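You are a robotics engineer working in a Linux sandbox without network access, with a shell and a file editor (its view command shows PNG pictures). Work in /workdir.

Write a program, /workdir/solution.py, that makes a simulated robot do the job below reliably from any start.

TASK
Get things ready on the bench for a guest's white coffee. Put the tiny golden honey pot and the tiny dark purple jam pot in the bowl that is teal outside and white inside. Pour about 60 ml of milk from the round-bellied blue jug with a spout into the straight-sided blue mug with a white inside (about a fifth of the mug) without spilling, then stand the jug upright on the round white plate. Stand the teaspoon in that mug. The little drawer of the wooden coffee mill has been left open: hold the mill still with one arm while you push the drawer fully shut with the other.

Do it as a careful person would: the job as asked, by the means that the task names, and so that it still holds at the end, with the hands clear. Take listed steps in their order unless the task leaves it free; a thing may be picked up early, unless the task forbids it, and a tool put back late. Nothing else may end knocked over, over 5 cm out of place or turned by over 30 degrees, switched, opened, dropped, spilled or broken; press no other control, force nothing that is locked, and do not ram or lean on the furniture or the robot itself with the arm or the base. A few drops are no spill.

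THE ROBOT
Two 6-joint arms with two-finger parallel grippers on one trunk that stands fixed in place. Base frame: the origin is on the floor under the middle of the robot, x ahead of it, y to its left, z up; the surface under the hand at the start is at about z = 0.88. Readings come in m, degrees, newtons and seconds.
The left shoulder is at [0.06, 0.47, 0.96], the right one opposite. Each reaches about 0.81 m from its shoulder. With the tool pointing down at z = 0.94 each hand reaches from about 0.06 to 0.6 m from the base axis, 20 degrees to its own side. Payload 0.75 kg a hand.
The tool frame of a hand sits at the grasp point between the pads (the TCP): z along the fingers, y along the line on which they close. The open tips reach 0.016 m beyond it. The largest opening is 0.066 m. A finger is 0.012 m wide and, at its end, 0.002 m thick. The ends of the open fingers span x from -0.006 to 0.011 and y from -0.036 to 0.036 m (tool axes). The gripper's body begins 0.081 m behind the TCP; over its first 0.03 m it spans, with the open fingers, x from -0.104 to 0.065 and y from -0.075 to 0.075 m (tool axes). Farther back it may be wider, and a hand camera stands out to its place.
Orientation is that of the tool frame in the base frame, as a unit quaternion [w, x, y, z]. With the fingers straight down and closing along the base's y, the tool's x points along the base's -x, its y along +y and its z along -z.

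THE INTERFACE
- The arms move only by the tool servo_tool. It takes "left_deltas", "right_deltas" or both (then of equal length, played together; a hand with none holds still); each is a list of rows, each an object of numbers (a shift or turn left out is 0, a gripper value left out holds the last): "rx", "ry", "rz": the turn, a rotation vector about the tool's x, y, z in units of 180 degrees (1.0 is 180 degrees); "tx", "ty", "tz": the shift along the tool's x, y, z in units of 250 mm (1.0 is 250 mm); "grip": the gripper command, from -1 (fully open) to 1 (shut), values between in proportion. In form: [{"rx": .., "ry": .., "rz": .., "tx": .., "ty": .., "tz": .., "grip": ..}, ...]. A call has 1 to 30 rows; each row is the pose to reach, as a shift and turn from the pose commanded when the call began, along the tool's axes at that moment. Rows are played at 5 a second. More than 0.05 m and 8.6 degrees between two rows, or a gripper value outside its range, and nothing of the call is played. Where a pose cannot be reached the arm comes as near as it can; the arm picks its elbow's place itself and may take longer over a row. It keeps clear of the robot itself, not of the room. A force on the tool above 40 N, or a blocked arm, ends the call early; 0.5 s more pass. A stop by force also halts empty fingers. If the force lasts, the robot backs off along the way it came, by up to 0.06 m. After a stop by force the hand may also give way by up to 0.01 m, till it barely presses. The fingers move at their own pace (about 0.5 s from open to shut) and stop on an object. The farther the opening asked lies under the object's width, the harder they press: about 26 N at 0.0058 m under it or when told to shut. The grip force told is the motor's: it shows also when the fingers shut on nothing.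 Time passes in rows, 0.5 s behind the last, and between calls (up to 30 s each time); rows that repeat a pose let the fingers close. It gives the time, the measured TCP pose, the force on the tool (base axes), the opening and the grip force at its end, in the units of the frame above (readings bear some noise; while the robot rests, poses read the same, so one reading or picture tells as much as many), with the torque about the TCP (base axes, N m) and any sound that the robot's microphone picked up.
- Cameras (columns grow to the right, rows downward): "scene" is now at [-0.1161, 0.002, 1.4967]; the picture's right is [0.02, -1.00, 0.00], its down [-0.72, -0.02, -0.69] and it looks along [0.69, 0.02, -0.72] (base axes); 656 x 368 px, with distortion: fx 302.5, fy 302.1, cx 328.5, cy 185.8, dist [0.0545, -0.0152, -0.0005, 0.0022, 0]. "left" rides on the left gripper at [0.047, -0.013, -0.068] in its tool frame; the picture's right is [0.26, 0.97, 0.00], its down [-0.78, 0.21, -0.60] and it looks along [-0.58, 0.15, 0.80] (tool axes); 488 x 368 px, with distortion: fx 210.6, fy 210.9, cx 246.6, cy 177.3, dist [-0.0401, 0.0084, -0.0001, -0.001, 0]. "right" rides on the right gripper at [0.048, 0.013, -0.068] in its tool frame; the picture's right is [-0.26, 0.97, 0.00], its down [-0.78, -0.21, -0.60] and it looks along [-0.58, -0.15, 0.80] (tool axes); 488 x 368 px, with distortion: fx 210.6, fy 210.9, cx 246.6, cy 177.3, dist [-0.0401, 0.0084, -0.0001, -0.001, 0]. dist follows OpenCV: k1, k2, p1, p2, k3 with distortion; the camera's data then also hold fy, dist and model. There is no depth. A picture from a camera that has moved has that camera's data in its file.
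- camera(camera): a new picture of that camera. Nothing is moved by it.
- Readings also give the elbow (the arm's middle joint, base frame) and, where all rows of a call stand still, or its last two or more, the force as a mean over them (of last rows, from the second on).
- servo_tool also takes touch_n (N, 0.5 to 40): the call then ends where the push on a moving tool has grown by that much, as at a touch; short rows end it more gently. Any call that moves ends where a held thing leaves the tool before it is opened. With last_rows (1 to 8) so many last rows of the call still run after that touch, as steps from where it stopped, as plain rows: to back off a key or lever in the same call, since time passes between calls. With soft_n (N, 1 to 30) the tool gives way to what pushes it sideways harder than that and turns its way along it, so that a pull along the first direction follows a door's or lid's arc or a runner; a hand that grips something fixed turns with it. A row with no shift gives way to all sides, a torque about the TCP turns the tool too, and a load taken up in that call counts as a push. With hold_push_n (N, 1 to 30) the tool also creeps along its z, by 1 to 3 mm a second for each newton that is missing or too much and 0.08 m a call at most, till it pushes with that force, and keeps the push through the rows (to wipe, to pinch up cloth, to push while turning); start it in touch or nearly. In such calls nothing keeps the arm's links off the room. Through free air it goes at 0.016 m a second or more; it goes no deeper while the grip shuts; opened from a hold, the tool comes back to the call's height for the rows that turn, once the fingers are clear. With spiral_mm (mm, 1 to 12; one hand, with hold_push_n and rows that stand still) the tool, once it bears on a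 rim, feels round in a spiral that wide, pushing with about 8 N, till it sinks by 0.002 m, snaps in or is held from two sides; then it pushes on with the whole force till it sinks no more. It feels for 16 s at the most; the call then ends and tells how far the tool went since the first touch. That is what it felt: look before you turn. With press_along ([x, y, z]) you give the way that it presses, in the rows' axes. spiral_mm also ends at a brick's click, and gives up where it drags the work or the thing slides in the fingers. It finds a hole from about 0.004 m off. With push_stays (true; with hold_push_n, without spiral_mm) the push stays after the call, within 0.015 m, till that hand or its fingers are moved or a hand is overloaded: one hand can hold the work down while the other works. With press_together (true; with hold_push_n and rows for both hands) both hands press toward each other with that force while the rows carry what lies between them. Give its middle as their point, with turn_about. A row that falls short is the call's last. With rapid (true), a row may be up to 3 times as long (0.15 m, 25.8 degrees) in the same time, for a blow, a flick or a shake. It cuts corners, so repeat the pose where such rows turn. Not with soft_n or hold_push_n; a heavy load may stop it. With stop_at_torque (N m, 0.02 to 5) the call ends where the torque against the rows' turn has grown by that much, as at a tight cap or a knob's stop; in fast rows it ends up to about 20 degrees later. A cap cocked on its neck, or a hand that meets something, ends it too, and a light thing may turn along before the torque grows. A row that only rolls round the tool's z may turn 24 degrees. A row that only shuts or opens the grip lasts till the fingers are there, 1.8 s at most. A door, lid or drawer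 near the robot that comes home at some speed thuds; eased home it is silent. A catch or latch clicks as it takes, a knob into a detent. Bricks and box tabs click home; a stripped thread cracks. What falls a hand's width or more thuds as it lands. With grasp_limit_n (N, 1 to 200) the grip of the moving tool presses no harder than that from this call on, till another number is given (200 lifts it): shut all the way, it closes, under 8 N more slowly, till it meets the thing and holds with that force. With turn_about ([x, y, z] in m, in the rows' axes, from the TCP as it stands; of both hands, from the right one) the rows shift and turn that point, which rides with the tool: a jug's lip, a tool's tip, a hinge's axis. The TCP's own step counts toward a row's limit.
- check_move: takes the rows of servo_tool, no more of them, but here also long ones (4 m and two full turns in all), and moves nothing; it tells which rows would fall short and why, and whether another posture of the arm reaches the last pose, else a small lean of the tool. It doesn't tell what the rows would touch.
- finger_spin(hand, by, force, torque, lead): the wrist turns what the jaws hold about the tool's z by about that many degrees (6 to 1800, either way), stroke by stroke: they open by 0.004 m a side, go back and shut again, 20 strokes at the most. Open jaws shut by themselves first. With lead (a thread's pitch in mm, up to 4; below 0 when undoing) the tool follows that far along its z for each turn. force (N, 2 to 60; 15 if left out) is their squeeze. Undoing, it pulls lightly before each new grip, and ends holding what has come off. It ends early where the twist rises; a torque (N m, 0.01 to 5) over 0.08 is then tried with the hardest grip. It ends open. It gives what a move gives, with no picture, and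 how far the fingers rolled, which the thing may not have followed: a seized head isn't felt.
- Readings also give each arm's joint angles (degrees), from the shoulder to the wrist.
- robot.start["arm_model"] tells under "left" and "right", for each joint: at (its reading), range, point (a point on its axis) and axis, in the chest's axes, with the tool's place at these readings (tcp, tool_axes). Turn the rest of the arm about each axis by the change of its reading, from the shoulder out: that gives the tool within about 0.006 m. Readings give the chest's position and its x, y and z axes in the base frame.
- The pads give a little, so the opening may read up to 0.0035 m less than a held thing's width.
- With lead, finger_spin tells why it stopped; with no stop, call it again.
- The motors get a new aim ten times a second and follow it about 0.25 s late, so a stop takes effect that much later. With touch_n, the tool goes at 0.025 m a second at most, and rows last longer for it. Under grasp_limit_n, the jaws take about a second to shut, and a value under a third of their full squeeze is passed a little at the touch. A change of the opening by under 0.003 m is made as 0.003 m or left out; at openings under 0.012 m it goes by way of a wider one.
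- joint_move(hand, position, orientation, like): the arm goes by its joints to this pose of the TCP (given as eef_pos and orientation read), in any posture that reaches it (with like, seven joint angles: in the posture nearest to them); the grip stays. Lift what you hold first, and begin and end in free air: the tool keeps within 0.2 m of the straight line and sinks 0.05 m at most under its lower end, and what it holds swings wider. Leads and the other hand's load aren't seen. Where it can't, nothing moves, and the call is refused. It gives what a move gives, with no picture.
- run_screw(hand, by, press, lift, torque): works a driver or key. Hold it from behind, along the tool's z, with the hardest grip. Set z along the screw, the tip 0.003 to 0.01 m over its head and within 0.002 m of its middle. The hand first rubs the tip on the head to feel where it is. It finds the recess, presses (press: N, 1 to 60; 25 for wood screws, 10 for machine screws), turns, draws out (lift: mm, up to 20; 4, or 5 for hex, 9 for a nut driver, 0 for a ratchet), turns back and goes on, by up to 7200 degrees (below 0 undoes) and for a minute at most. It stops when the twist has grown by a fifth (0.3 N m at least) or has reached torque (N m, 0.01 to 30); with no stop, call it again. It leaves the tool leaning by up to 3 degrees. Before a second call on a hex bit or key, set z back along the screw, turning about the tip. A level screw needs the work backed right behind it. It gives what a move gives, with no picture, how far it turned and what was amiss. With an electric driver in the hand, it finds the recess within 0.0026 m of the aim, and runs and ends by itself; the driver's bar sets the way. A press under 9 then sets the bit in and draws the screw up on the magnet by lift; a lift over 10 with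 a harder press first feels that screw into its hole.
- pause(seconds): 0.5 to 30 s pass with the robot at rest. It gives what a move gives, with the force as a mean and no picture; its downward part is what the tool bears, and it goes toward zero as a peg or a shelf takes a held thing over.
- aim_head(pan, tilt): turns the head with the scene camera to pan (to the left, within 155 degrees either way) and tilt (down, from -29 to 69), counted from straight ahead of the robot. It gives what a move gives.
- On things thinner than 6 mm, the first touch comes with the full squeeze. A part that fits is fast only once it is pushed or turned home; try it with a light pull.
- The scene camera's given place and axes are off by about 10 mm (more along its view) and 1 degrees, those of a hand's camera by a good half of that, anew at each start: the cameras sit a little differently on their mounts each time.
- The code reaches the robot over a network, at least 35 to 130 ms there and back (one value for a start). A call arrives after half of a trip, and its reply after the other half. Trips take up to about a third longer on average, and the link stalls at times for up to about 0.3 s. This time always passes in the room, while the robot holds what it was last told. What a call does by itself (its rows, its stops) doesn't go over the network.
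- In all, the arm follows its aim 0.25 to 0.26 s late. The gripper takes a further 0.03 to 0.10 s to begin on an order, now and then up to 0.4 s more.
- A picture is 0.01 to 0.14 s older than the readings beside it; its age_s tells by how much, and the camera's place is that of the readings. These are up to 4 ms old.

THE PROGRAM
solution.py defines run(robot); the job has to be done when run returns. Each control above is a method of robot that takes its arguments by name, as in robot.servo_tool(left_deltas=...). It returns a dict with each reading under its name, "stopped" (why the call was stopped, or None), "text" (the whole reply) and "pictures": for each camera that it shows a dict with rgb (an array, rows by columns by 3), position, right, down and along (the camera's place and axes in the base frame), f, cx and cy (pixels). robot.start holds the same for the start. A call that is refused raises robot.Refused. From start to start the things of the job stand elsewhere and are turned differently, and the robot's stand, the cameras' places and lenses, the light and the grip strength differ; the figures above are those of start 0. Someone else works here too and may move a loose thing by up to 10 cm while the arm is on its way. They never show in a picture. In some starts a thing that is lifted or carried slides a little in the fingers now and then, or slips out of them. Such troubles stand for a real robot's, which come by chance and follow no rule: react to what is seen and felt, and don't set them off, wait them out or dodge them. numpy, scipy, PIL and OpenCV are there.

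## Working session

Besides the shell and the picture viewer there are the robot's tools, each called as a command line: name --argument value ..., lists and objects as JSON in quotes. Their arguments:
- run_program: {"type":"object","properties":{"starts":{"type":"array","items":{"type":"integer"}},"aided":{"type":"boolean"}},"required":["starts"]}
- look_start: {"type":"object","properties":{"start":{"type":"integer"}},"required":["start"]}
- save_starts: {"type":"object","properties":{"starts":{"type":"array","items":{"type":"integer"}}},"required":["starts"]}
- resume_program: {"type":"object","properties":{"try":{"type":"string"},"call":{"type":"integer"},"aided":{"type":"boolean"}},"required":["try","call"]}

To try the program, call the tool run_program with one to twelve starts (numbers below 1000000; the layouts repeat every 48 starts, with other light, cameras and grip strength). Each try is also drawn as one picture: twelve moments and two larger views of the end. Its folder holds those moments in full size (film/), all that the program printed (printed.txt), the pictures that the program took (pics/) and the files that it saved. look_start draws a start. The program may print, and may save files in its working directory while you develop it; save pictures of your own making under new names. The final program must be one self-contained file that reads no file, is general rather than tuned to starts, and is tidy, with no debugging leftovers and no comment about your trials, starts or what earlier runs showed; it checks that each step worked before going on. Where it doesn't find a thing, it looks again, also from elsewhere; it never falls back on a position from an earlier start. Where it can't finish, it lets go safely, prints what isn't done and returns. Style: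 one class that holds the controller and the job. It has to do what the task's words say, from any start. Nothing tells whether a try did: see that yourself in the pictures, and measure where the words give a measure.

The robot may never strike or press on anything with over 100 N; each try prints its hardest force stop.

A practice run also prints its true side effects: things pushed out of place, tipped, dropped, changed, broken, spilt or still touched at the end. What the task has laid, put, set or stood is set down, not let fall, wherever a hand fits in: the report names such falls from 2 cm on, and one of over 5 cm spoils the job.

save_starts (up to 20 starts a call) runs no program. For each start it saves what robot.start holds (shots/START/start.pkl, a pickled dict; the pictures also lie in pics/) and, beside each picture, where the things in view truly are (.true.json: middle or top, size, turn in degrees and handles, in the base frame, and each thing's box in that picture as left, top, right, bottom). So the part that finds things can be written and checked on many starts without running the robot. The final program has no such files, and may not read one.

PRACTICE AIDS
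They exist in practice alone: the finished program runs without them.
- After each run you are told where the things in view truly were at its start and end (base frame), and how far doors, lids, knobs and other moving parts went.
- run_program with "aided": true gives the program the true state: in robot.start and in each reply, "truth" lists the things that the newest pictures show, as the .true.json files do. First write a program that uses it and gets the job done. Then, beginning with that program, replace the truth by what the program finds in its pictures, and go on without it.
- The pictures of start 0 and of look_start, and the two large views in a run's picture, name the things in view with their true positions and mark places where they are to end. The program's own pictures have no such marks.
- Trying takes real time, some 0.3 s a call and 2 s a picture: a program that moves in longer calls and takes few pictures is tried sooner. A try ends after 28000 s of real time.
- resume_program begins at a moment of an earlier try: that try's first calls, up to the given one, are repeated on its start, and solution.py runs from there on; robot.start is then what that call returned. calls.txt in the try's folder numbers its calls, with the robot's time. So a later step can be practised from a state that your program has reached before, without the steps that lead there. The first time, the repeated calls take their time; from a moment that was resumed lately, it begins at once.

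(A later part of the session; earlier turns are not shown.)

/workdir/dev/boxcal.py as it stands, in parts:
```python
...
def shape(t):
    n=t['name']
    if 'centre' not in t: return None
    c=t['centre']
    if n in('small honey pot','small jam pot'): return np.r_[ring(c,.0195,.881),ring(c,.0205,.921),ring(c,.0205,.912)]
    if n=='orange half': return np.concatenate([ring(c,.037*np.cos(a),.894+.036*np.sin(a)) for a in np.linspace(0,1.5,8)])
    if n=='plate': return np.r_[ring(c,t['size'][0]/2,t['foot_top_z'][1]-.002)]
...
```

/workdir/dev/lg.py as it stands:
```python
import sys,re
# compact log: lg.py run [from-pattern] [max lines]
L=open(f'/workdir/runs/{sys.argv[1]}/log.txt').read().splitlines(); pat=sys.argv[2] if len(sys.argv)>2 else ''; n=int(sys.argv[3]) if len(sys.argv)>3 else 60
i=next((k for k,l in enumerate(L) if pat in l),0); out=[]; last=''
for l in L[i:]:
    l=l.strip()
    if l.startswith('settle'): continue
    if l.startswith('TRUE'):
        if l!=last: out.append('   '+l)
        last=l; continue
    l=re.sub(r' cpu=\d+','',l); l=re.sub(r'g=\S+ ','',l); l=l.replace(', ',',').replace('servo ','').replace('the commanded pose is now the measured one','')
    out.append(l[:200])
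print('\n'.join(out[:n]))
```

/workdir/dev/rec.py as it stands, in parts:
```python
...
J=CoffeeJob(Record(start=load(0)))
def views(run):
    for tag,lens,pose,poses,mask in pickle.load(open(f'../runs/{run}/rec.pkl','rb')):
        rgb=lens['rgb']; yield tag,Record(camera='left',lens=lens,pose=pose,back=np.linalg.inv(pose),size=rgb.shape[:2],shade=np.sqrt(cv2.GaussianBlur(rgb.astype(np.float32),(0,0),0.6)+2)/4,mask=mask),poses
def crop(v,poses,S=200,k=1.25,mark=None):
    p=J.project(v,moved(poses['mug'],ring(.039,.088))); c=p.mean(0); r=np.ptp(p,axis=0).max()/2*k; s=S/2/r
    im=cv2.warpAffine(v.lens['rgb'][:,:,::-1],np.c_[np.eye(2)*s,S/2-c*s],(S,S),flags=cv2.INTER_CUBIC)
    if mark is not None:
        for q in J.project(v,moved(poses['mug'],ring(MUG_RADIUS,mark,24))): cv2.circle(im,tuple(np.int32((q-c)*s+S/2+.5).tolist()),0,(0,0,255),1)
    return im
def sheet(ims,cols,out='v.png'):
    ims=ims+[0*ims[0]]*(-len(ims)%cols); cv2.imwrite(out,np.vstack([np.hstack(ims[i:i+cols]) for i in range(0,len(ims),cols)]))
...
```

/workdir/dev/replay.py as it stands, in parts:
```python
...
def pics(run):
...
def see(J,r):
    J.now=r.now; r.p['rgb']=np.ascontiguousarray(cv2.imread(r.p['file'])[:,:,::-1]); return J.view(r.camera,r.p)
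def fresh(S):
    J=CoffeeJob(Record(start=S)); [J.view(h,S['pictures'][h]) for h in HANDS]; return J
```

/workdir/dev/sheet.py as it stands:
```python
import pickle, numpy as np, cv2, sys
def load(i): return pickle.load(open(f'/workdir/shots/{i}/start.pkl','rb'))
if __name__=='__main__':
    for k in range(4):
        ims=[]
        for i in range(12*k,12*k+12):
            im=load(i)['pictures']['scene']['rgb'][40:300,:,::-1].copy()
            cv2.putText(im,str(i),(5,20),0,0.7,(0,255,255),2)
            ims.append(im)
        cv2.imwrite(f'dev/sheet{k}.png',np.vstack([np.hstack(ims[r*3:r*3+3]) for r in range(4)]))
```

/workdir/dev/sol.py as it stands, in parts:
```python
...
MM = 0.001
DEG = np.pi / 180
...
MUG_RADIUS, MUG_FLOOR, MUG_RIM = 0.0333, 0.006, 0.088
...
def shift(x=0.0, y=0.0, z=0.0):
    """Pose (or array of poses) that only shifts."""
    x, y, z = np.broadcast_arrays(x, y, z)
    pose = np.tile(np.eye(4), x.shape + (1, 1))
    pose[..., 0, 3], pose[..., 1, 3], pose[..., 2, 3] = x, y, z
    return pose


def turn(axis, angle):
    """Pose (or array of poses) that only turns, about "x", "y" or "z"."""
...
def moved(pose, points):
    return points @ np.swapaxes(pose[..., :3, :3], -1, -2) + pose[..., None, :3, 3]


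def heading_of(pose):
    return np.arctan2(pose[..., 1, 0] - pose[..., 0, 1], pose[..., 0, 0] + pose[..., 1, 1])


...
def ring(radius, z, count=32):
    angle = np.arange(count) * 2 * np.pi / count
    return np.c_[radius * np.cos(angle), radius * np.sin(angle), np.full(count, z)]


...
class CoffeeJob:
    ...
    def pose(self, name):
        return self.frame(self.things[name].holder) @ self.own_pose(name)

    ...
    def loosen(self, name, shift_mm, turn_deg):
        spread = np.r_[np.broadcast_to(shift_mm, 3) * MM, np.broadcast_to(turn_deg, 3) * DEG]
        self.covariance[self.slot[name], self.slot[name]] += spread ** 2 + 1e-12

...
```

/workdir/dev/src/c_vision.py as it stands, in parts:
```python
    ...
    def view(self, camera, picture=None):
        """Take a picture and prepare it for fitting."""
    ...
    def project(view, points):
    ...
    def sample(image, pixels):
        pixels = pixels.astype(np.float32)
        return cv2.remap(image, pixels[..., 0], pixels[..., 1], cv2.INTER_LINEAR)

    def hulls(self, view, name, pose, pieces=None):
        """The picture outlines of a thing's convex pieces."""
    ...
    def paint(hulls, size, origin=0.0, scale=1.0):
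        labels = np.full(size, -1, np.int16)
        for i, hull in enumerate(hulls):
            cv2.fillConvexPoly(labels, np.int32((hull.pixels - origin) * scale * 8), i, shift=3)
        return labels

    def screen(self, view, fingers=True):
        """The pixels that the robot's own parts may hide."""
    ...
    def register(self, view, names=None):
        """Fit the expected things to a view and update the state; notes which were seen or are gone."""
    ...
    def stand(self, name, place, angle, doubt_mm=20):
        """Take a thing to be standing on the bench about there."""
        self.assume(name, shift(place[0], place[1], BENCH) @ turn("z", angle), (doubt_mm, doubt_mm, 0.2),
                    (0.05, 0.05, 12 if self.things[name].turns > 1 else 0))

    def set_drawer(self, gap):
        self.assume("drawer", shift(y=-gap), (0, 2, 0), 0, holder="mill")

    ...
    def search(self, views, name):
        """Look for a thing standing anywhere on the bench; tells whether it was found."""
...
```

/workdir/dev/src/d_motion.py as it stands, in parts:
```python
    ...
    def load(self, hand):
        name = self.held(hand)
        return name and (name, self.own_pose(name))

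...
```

```bash
cd /workdir/dev; cat > t_s.py <<'E'
from rec import *
ims=[]
for run in sys.argv[1:]:
    for tag,v,poses in views(run):
        if tag in('honey','jam','jug','spoon'):
            c=J.project(v,(poses[tag]@shift(z=.03 if tag!='spoon' else 0,x=-.07*(tag=='spoon')))[None,:3,3])[0]; S=300; s=1.3
            im=cv2.warpAffine(v.lens['rgb'][:,:,::-1],np.c_[np.eye(2)*s,S/2-c*s],(S,S),flags=cv2.INTER_CUBIC)
            for h in J.hulls(v,tag,poses[tag]):
                if h.colour!='any' and tag!='jug': cv2.polylines(im,[np.int32((h.pixels-c)*s+S/2)],True,(0,255,0),1)
            cv2.putText(im,f'{run[9:]}:{tag}',(2,12),0,.45,(0,255,255)); ims.append(im)
sheet(ims,4)
E
python3 t_s.py 013_start0 013_start23 013_start29 013_start37 && echo ok
```

```text
ok
```

View /workdir/dev/v.png

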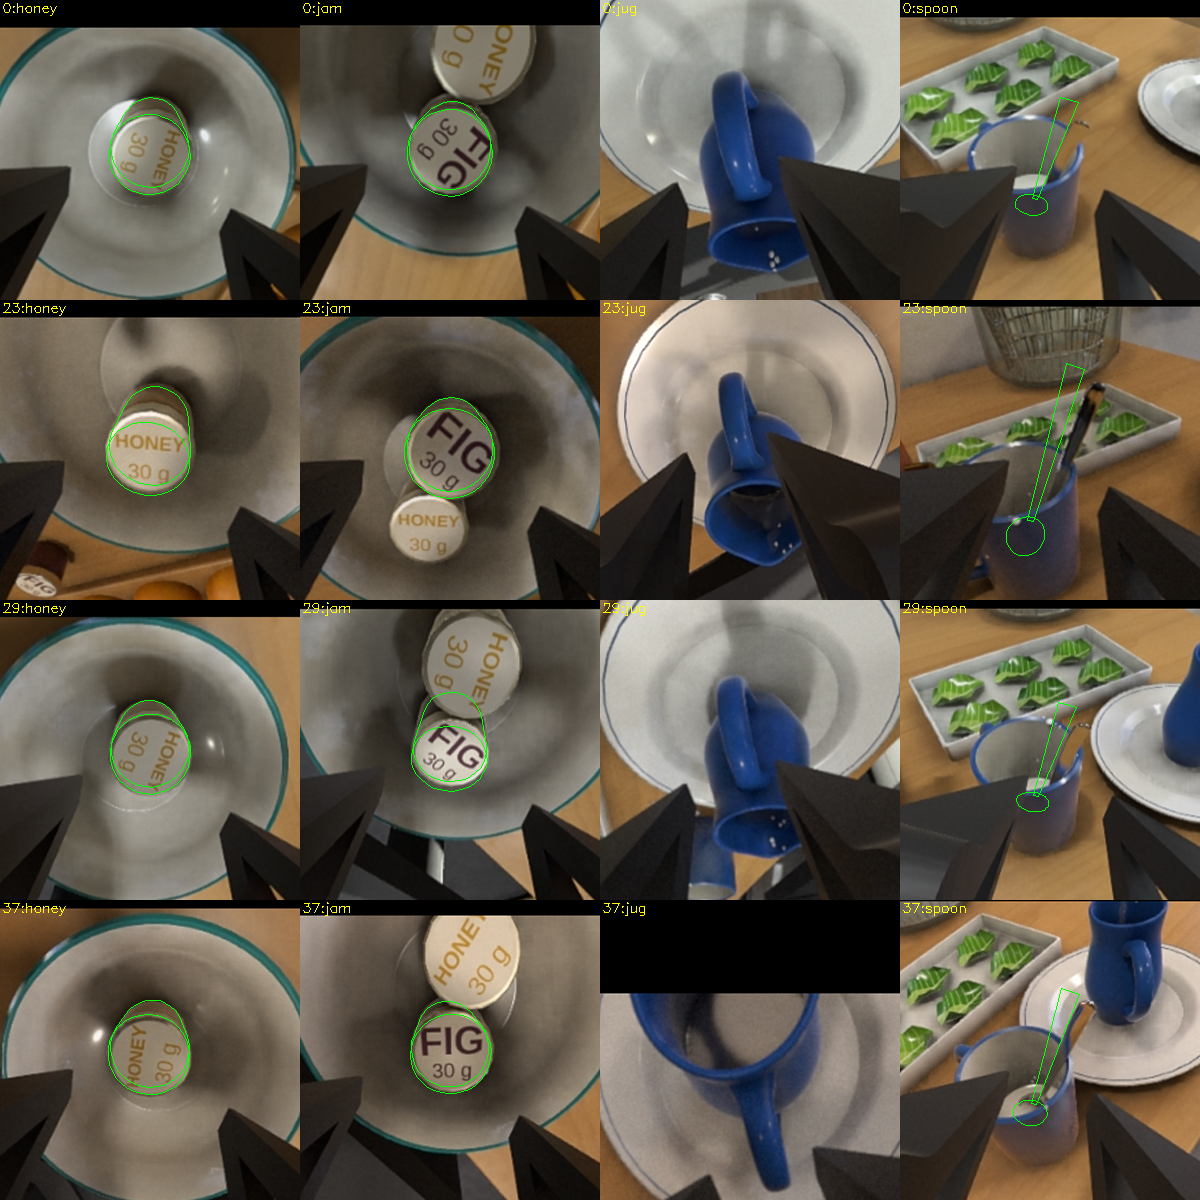

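```bash
cd /workdir/dev; export OMP_NUM_THREADS=1; cat > t_sp.py <<'E'
from replay import *
import pickle
out=[]
for run,t0,t1 in (('013_start0',212,224),('013_start23',277,288),('013_start29',210,220),('013_start37',216,226)):
    S,R=pics(run); J=fresh(S)
    rec=[r for r in pickle.load(open(f'../runs/{run}/rec.pkl','rb')) if r[0]=='spoon'][-1]
    sel=[r for r in R if t0<r.t<t1][:3]
    for n in ('mug','plate','bowl','mill'): J.stand(n,rec[3][n][:2,3],heading_of(rec[3][n]),8)
    J.set_drawer(.06)
    for r in sel:
        v=see(J,r); J.register(v); out.append((run,r.camera,v.lens,v.pose,J.pose('mug'),rec[3]['spoon']))
pickle.dump(out,open('sp.pkl','wb'))
from rec import crop,sheet
ims=[crop(Record(lens=l,back=np.linalg.inv(p)),{'mug':m},160,2.0) for run,c,l,p,m,s in out]; print([(o[0][9:],o[1]) for o in out]); sheet(ims,6)
E
python3 t_sp.py
```

```text
[('0', 'left'), ('23', 'left'), ('29', 'left'), ('37', 'left'), ('37', 'scene')]
```

View /workdir/dev/v.png

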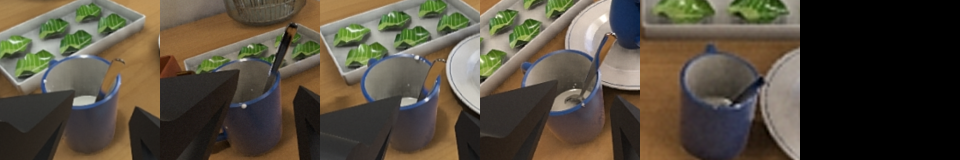

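```bash
cd /workdir/dev; export OMP_NUM_THREADS=1; cat > t_sp.py <<'E'
from replay import *
import pickle
from rec import views
def marked(J,view,pose,radius,hidden,th=.25):
    pixels=J.project(view,moved(pose,ring(radius,0)))
    inside=(J.paint([Record(pixels=pixels)],view.size)>=0)&~hidden
    size=int(.4*np.ptp(pixels,axis=0).max())|1
    m=cv2.morphologyEx(2*np.log(view.shade[...,2]),cv2.MORPH_BLACKHAT,np.ones((size,size)))
    return [round(float((m[inside]>t).sum()/(inside.sum()+1)),3) for t in(.15,.25,.35)],int(inside.sum())
for run in ('013_start0','013_start23','013_start29','013_start37'):
    S,R=pics(run); J=fresh(S); V=list(views(run)); print(run)
    for tag,v,P in V:
        if tag in('honey','jam'): print('  ',tag,marked(J,v,P[tag]@shift(z=.041),.016,v.mask), 'beside',[marked(J,v,P['bowl']@turn('z',a)@shift(x=.04,z=.05),.012,v.mask)[0][1] for a in np.arange(6)] if tag=='honey' else '')
        if tag=='spoon': print('  spoon near',marked(J,v,P['mug']@shift(z=MUG_RIM),.031,v.mask)); rec=P
    print('   no spoon',[marked(J,v,P['mug']@shift(z=MUG_RIM),.031,v.mask)[0][1] for tag,v,P in V if tag=='milk'][-1:])
    ts=[float(re.search(r't=(\S+)',l)[1]) for l in open(f'../runs/{run}/log.txt') if 'STEP' in l]
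    for n in ('mug','plate','bowl','mill'): J.stand(n,rec[n][:2,3],heading_of(rec[n]),8)
    J.set_drawer(.06)
    sel=[r for r in R if r.camera=='scene' and ts[3]-1<r.t]
    for r in sel[:6]:
        J.loosen('mug',(3,3,0),0); v=see(J,r); J.register(v); print('   scene',r.t,'with' if r.t>ts[5]-1 else 'without',round(v.seen.get('mug',0),2),marked(J,v,J.pose('mug')@shift(z=MUG_RIM),.031,J.screen(v)))
E
python3 t_sp.py
```

```text
013_start0
   honey ([0.273, 0.19, 0.119], 2152) beside [0.0, 0.115, 0.136, 0.0, 0.0, 0.0]
   jam ([0.345, 0.286, 0.249], 2404) beside 
  spoon near ([0.307, 0.158, 0.103], 2284)
   no spoon [0.273]
   scene 172.2 without 0.8 ([0.33, 0.188, 0.114], 456)
   scene 187.4 without 0.86 ([0.292, 0.142, 0.046], 458)
   scene 224.9 with 0.81 ([0.507, 0.237, 0.12], 459)
   scene 236.8 with 0.85 ([0.496, 0.237, 0.113], 459)
   scene 250.9 with 0.84 ([0.498, 0.237, 0.111], 459)
   scene 266.1 with 0.82 ([0.499, 0.235, 0.11], 462)
013_start23
   honey ([0.293, 0.208, 0.133], 2017) beside [0.0, 0.0, 0.01, 0.377, 0.0, 0.0]
   jam ([0.383, 0.306, 0.257], 2669) beside 
  spoon near ([0.717, 0.426, 0.237], 1474)
   no spoon [0.284]
   scene 239.5 without 0.85 ([0.118, 0.011, 0.0], 354)
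   scene 251.7 without 0.88 ([0.203, 0.02, 0.0], 353)
   scene 288.8 with 0.86 ([0.255, 0.116, 0.048], 352)
   scene 296.3 with 0.86 ([0.265, 0.123, 0.048], 350)
   scene 304.6 with 0.84 ([0.254, 0.117, 0.048], 350)
   scene 312.9 with 0.85 ([0.254, 0.114, 0.049], 349)
013_start29
   honey ([0.293, 0.227, 0.161], 2131) beside [0.185, 0.377, 0.0, 0.0, 0.0, 0.0]
   jam ([0.31, 0.25, 0.197], 1618) beside 
  spoon near ([0.399, 0.226, 0.127], 2358)
   no spoon [0.075]
   scene 166.9 without 0.82 ([0.019, 0.0, 0.0], 209)
   scene 180.6 without 0.84 ([0.014, 0.0, 0.0], 209)
   scene 221.3 with 0.84 ([0.224, 0.037, 0.005], 213)
   scene 229.6 with 0.82 ([0.236, 0.042, 0.005], 215)
   scene 242.7 with 0.82 ([0.235, 0.042, 0.005], 212)
   scene 259.2 with 0.8 ([0.239, 0.042, 0.005], 212)
013_start37
   honey ([0.288, 0.22, 0.158], 2145) beside [0.115, 0.313, 0.0, 0.0, 0.0, 0.0]
   jam ([0.336, 0.292, 0.257], 2119) beside 
  spoon near ([0.541, 0.358, 0.256], 2243)
   no spoon [0.22]
   scene 153.9 without 0 ([0.0, 0.0, 0.0], 0)
   scene 167.7 without 0.97 ([0.357, 0.185, 0.065], 366)
   scene 188.4 without 0.99 ([0.284, 0.112, 0.041], 393)
   scene 224.5 with 0.84 ([0.489, 0.339, 0.251], 394)
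   scene 233.8 with 0.87 ([0.54, 0.364, 0.261], 397)
   scene 235.4 with 0.84 ([0.487, 0.359, 0.256], 397)
```

```bash
cd /workdir/dev; export OMP_NUM_THREADS=1; cat > t_sp.py <<'E'
from replay import *
import pickle
from rec import views
def streak(J,view,mug,hidden):
    eye = moved(np.linalg.inv(mug), view.pose[None, :3, 3])[0]
    around = np.arctan2(-eye[1], -eye[0]) + np.linspace(-90, 90, 73) * DEG
    heights = np.arange(30, 84, 1) * MM
    wall = np.stack(np.broadcast_arrays(MUG_RADIUS * np.cos(around), MUG_RADIUS * np.sin(around), heights[:, None]), -1)
    mouth = wall + (eye - wall) * (MUG_RIM - wall[..., 2:]) / (eye[2] - wall[..., 2:])
    pixels = J.project(view, moved(mug, wall.reshape(-1, 3))).reshape(wall.shape[:2] + (2,))
    clear = np.hypot(mouth[..., 0], mouth[..., 1]) < MUG_RADIUS - 0.001
    clear &= J.sample(np.float32(hidden), pixels) < 0.1
    light = 2 * np.log(J.sample(view.shade, pixels)[...,2])
    m=cv2.morphologyEx(np.float32(light*clear+~clear*-9),cv2.MORPH_BLACKHAT,np.ones((1,19)))*clear
    return np.sort(m.max(1))[::-1][[3,8,15]].round(2)
for run in ('013_start0','013_start23','013_start29','013_start37'):
    S,R=pics(run); J=fresh(S); V=list(views(run)); print(run)
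    for tag,v,P in V:
        if tag=='spoon': print('  spoon near',streak(J,v,P['mug'],v.mask)); rec=P
    print('   no spoon',[streak(J,v,P['mug'],v.mask) for tag,v,P in V if tag=='milk'][-1:])
    ts=[float(re.search(r't=(\S+)',l)[1]) for l in open(f'../runs/{run}/log.txt') if 'STEP' in l]
    for n in ('mug','plate','bowl','mill'): J.stand(n,rec[n][:2,3],heading_of(rec[n]),8)
    J.set_drawer(.06)
    sel=[r for r in R if r.camera=='scene' and ts[3]-1<r.t]
    for r in sel[:4]:
        J.loosen('mug',(3,3,0),0); v=see(J,r); J.register(v); print('   scene',r.t,'with' if r.t>ts[5]-1 else 'without',round(v.seen.get('mug',0),2),streak(J,v,J.pose('mug'),J.screen(v)))
    i=R.index(sel[3])
    for r in R[i+1:i+3]:
        J.loosen('mug',(3,3,0),0); v=see(J,r); J.register(v); print('   ',r.camera,r.t,round(v.seen.get('mug',0),2),streak(J,v,J.pose('mug'),J.screen(v)))
E
python3 t_sp.py
```

```text
013_start0
  spoon near [0.43 0.4  0.35]
   no spoon [array([0.3 , 0.29, 0.23], dtype=float32)]
   scene 172.2 without 0.8 [0.11 0.11 0.09]
   scene 187.4 without 0.86 [0.09 0.08 0.08]
   scene 224.9 with 0.81 [0.43 0.17 0.14]
   scene 236.8 with 0.85 [0.43 0.18 0.14]
    left 236.9 0.89 [0.06 0.04 0.03]
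    right 237.0 0.93 [0.23 0.2  0.18]
013_start23
  spoon near [0.84 0.81 0.17]
   no spoon [array([0.22, 0.2 , 0.17], dtype=float32)]
   scene 239.5 without 0.85 [0.11 0.11 0.1 ]
   scene 251.7 without 0.88 [0.13 0.1  0.1 ]
   scene 288.8 with 0.86 [0.22 0.17 0.15]
   scene 296.3 with 0.86 [0.2  0.18 0.15]
    left 296.4 0.82 [0.26 0.23 0.17]
    right 296.6 0.95 [0.25 0.22 0.19]
013_start29
  spoon near [0.54 0.47 0.43]
   no spoon [array([0.2 , 0.19, 0.14], dtype=float32)]
   scene 166.9 without 0.82 [0.12 0.11 0.09]
   scene 180.6 without 0.84 [0.09 0.08 0.08]
   scene 221.3 with 0.84 [0.29 0.22 0.19]
   scene 229.6 with 0.82 [0.29 0.21 0.2 ]
    left 229.6 0.75 [0.16 0.08 0.06]
    right 229.7 0.78 [0.19 0.18 0.17]
013_start37
  spoon near [0.39 0.38 0.37]
   no spoon [array([0.23, 0.19, 0.17], dtype=float32)]
   scene 153.9 without 0 [0. 0. 0.]
   scene 167.7 without 0.97 [0.15 0.13 0.12]
   scene 188.4 without 0.99 [0.13 0.11 0.09]
   scene 224.5 with 0.84 [0.44 0.4  0.35]
    right 228.7 0 [nan nan nan]
    scene 233.8 0.87 [0.43 0.38 0.34]/workdir/dev/t_sp.py:13: RuntimeWarning: divide by zero encountered in log
  light = 2 * np.log(J.sample(view.shade, pixels)[...,2])
/workdir/dev/t_sp.py:14: RuntimeWarning: invalid value encountered in multiply
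  m=cv2.morphologyEx(np.float32(light*clear+~clear*-9),cv2.MORPH_BLACKHAT,np.ones((1,19)))*clear
```

```bash
cd /workdir; for r in 015_start0 015_start3 015_start47; do echo $r; python3 dev/lg.py $r "gripped" 60 | grep -v "^\[" | grep "pushed\|TRUE\|thud" | cut -c1-130; done
```

```text
015_start0
   TRUE e mill [0.552, 0.027, 0.978] y-102.0 t0 drawer 0.0602  crank 0.5
   TRUE e mill [0.552, 0.027, 0.978] y-102.0 t0 drawer 0.0273  crank 0.5
t=30.5 pushed 0.034 given 0.0 left 0.0334
   TRUE e mill [0.552, 0.027, 0.978] y-102.0 t0 drawer 0.0188  crank 0.5
t=32.0 pushed 0.026 given 0.0 left 0.0253
   TRUE e mill [0.552, 0.027, 0.978] y-102.0 t0 drawer 0.012  crank 0.5
t=34.0 pushed 0.018 given 0.0001 left 0.0186
   TRUE e mill [0.552, 0.027, 0.978] y-102.0 t0 drawer 0.0036  crank 0.5
t=35.5 pushed 0.01 given 0.0001 left 0.0102
   TRUE e mill [0.552, 0.027, 0.978] y-102.0 t0 drawer -0.0  crank 0.5
t=37.5 pushed 0.0 given 0.0002 left 0.0054
   TRUE e mill [0.553, 0.027, 0.978] y-102.0 t0 drawer -0.0  crank 0.5
t=38.9 pushed -0.004 given 0.0007 left 0.005
   TRUE e mill [0.555, 0.028, 0.978] y-102.0 t0 drawer -0.0  crank 0.5
t=41.0 pushed -0.008 given 0.0021 left 0.0055
   TRUE e mill [0.556, 0.029, 0.978] y-101.0 t0 drawer -0.0  crank 0.5
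t=43.2 pushed -0.012 given 0.0031 left 0.0056
   TRUE e mill [0.556, 0.029, 0.978] y-101.0 t0 drawer 0.0  crank 0.5
   TRUE e mill [0.556, 0.029, 0.978] y-101.0 t0 drawer 0.0
015_start3
   TRUE e mill [0.505, 0.061, 0.978] y-24.0 t0 drawer 0.06  crank -0.1
   TRUE e mill [0.505, 0.061, 0.978] y-24.0 t0 drawer 0.0273  crank -0.1
t=32.8 pushed 0.034 given 0.0002 left 0.0341
   TRUE e mill [0.505, 0.061, 0.978] y-24.0 t0 drawer 0.0197  crank -0.1
t=34.3 pushed 0.026 given 0.0002 left 0.0263
   TRUE e mill [0.505, 0.061, 0.978] y-24.0 t0 drawer 0.0137  crank -0.1
t=35.9 pushed 0.018 given 0.0001 left 0.0201
   TRUE e mill [0.505, 0.061, 0.978] y-24.0 t0 drawer 0.0026  crank -0.1
t=37.5 pushed 0.01 given 0.0 left 0.0094
#34 r n=6 t=39.6 p=[0.4868,-0.0071,0.9422] w=0.0 F=[-18.6,-15.2,1.7] q=[34,42,66,62,56,0]  heard: thud
   TRUE e mill [0.507, 0.063, 0.978] y-23.0 t0 drawer -0.0  crank -0.0
t=39.6 pushed 0.0 given 0.0022 left 0.0055
   TRUE e mill [0.51, 0.067, 0.978] y-21.0 t0 drawer -0.0  crank -0.0
t=40.9 pushed -0.004 given 0.0021 left 0.0006
   TRUE e mill [0.51, 0.067, 0.978] y-21.0 t0 drawer 0.0  crank -0.0
   TRUE e mill [0.51, 0.067, 0.978] y-21.0 t0 drawer 0.0
015_start47
   TRUE e mill [0.603, 0.114, 0.978] y-125.0 t0 drawer 0.06  crank -0.0
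   TRUE e mill [0.603, 0.114, 0.978] y-125.0 t0 drawer 0.0537  crank -0.0
   TRUE e mill [0.603, 0.114, 0.978] y-125.0 t0 drawer 0.053  crank -0.0
   TRUE e mill [0.603, 0.114, 0.978] y-125.0 t0 drawer 0.0531  crank -0.0
   TRUE e mill [0.603, 0.114, 0.978] y-125.0 t0 drawer 0.0543  crank -0.0
   TRUE e mill [0.603, 0.114, 0.978] y-125.0 t0 drawer 0.0492  crank -0.0
   TRUE e mill [0.603, 0.114, 0.978] y-124.0 t0 drawer 0.0155  crank -0.0
t=30.5 pushed 0.034 given -0.0003 left 0.0334
   TRUE e mill [0.603, 0.114, 0.978] y-124.0 t0 drawer 0.0076  crank -0.0
t=31.7 pushed 0.026 given -0.0004 left 0.0253
#29 l n=2 t=32.9 p=[0.5335,0.1569,0.9346] w=0.0 F=[-13.1,9.4,5.1] q=[26,23,109,126,27,-47]  heard: thud
   TRUE e mill [0.603, 0.114, 0.978] y-124.0 t0 drawer -0.0  crank -0.0
t=32.9 pushed 0.018 given -0.0002 left 0.0177
   TRUE e mill [0.609, 0.11, 0.978] y-125.0 t0 drawer -0.0  crank -0.0
t=34.1 pushed 0.01 given 0.0054 left 0.0166
   TRUE e mill [0.609, 0.11, 0.978] y-125.0 t0 drawer 0.0037  crank -0.0
```

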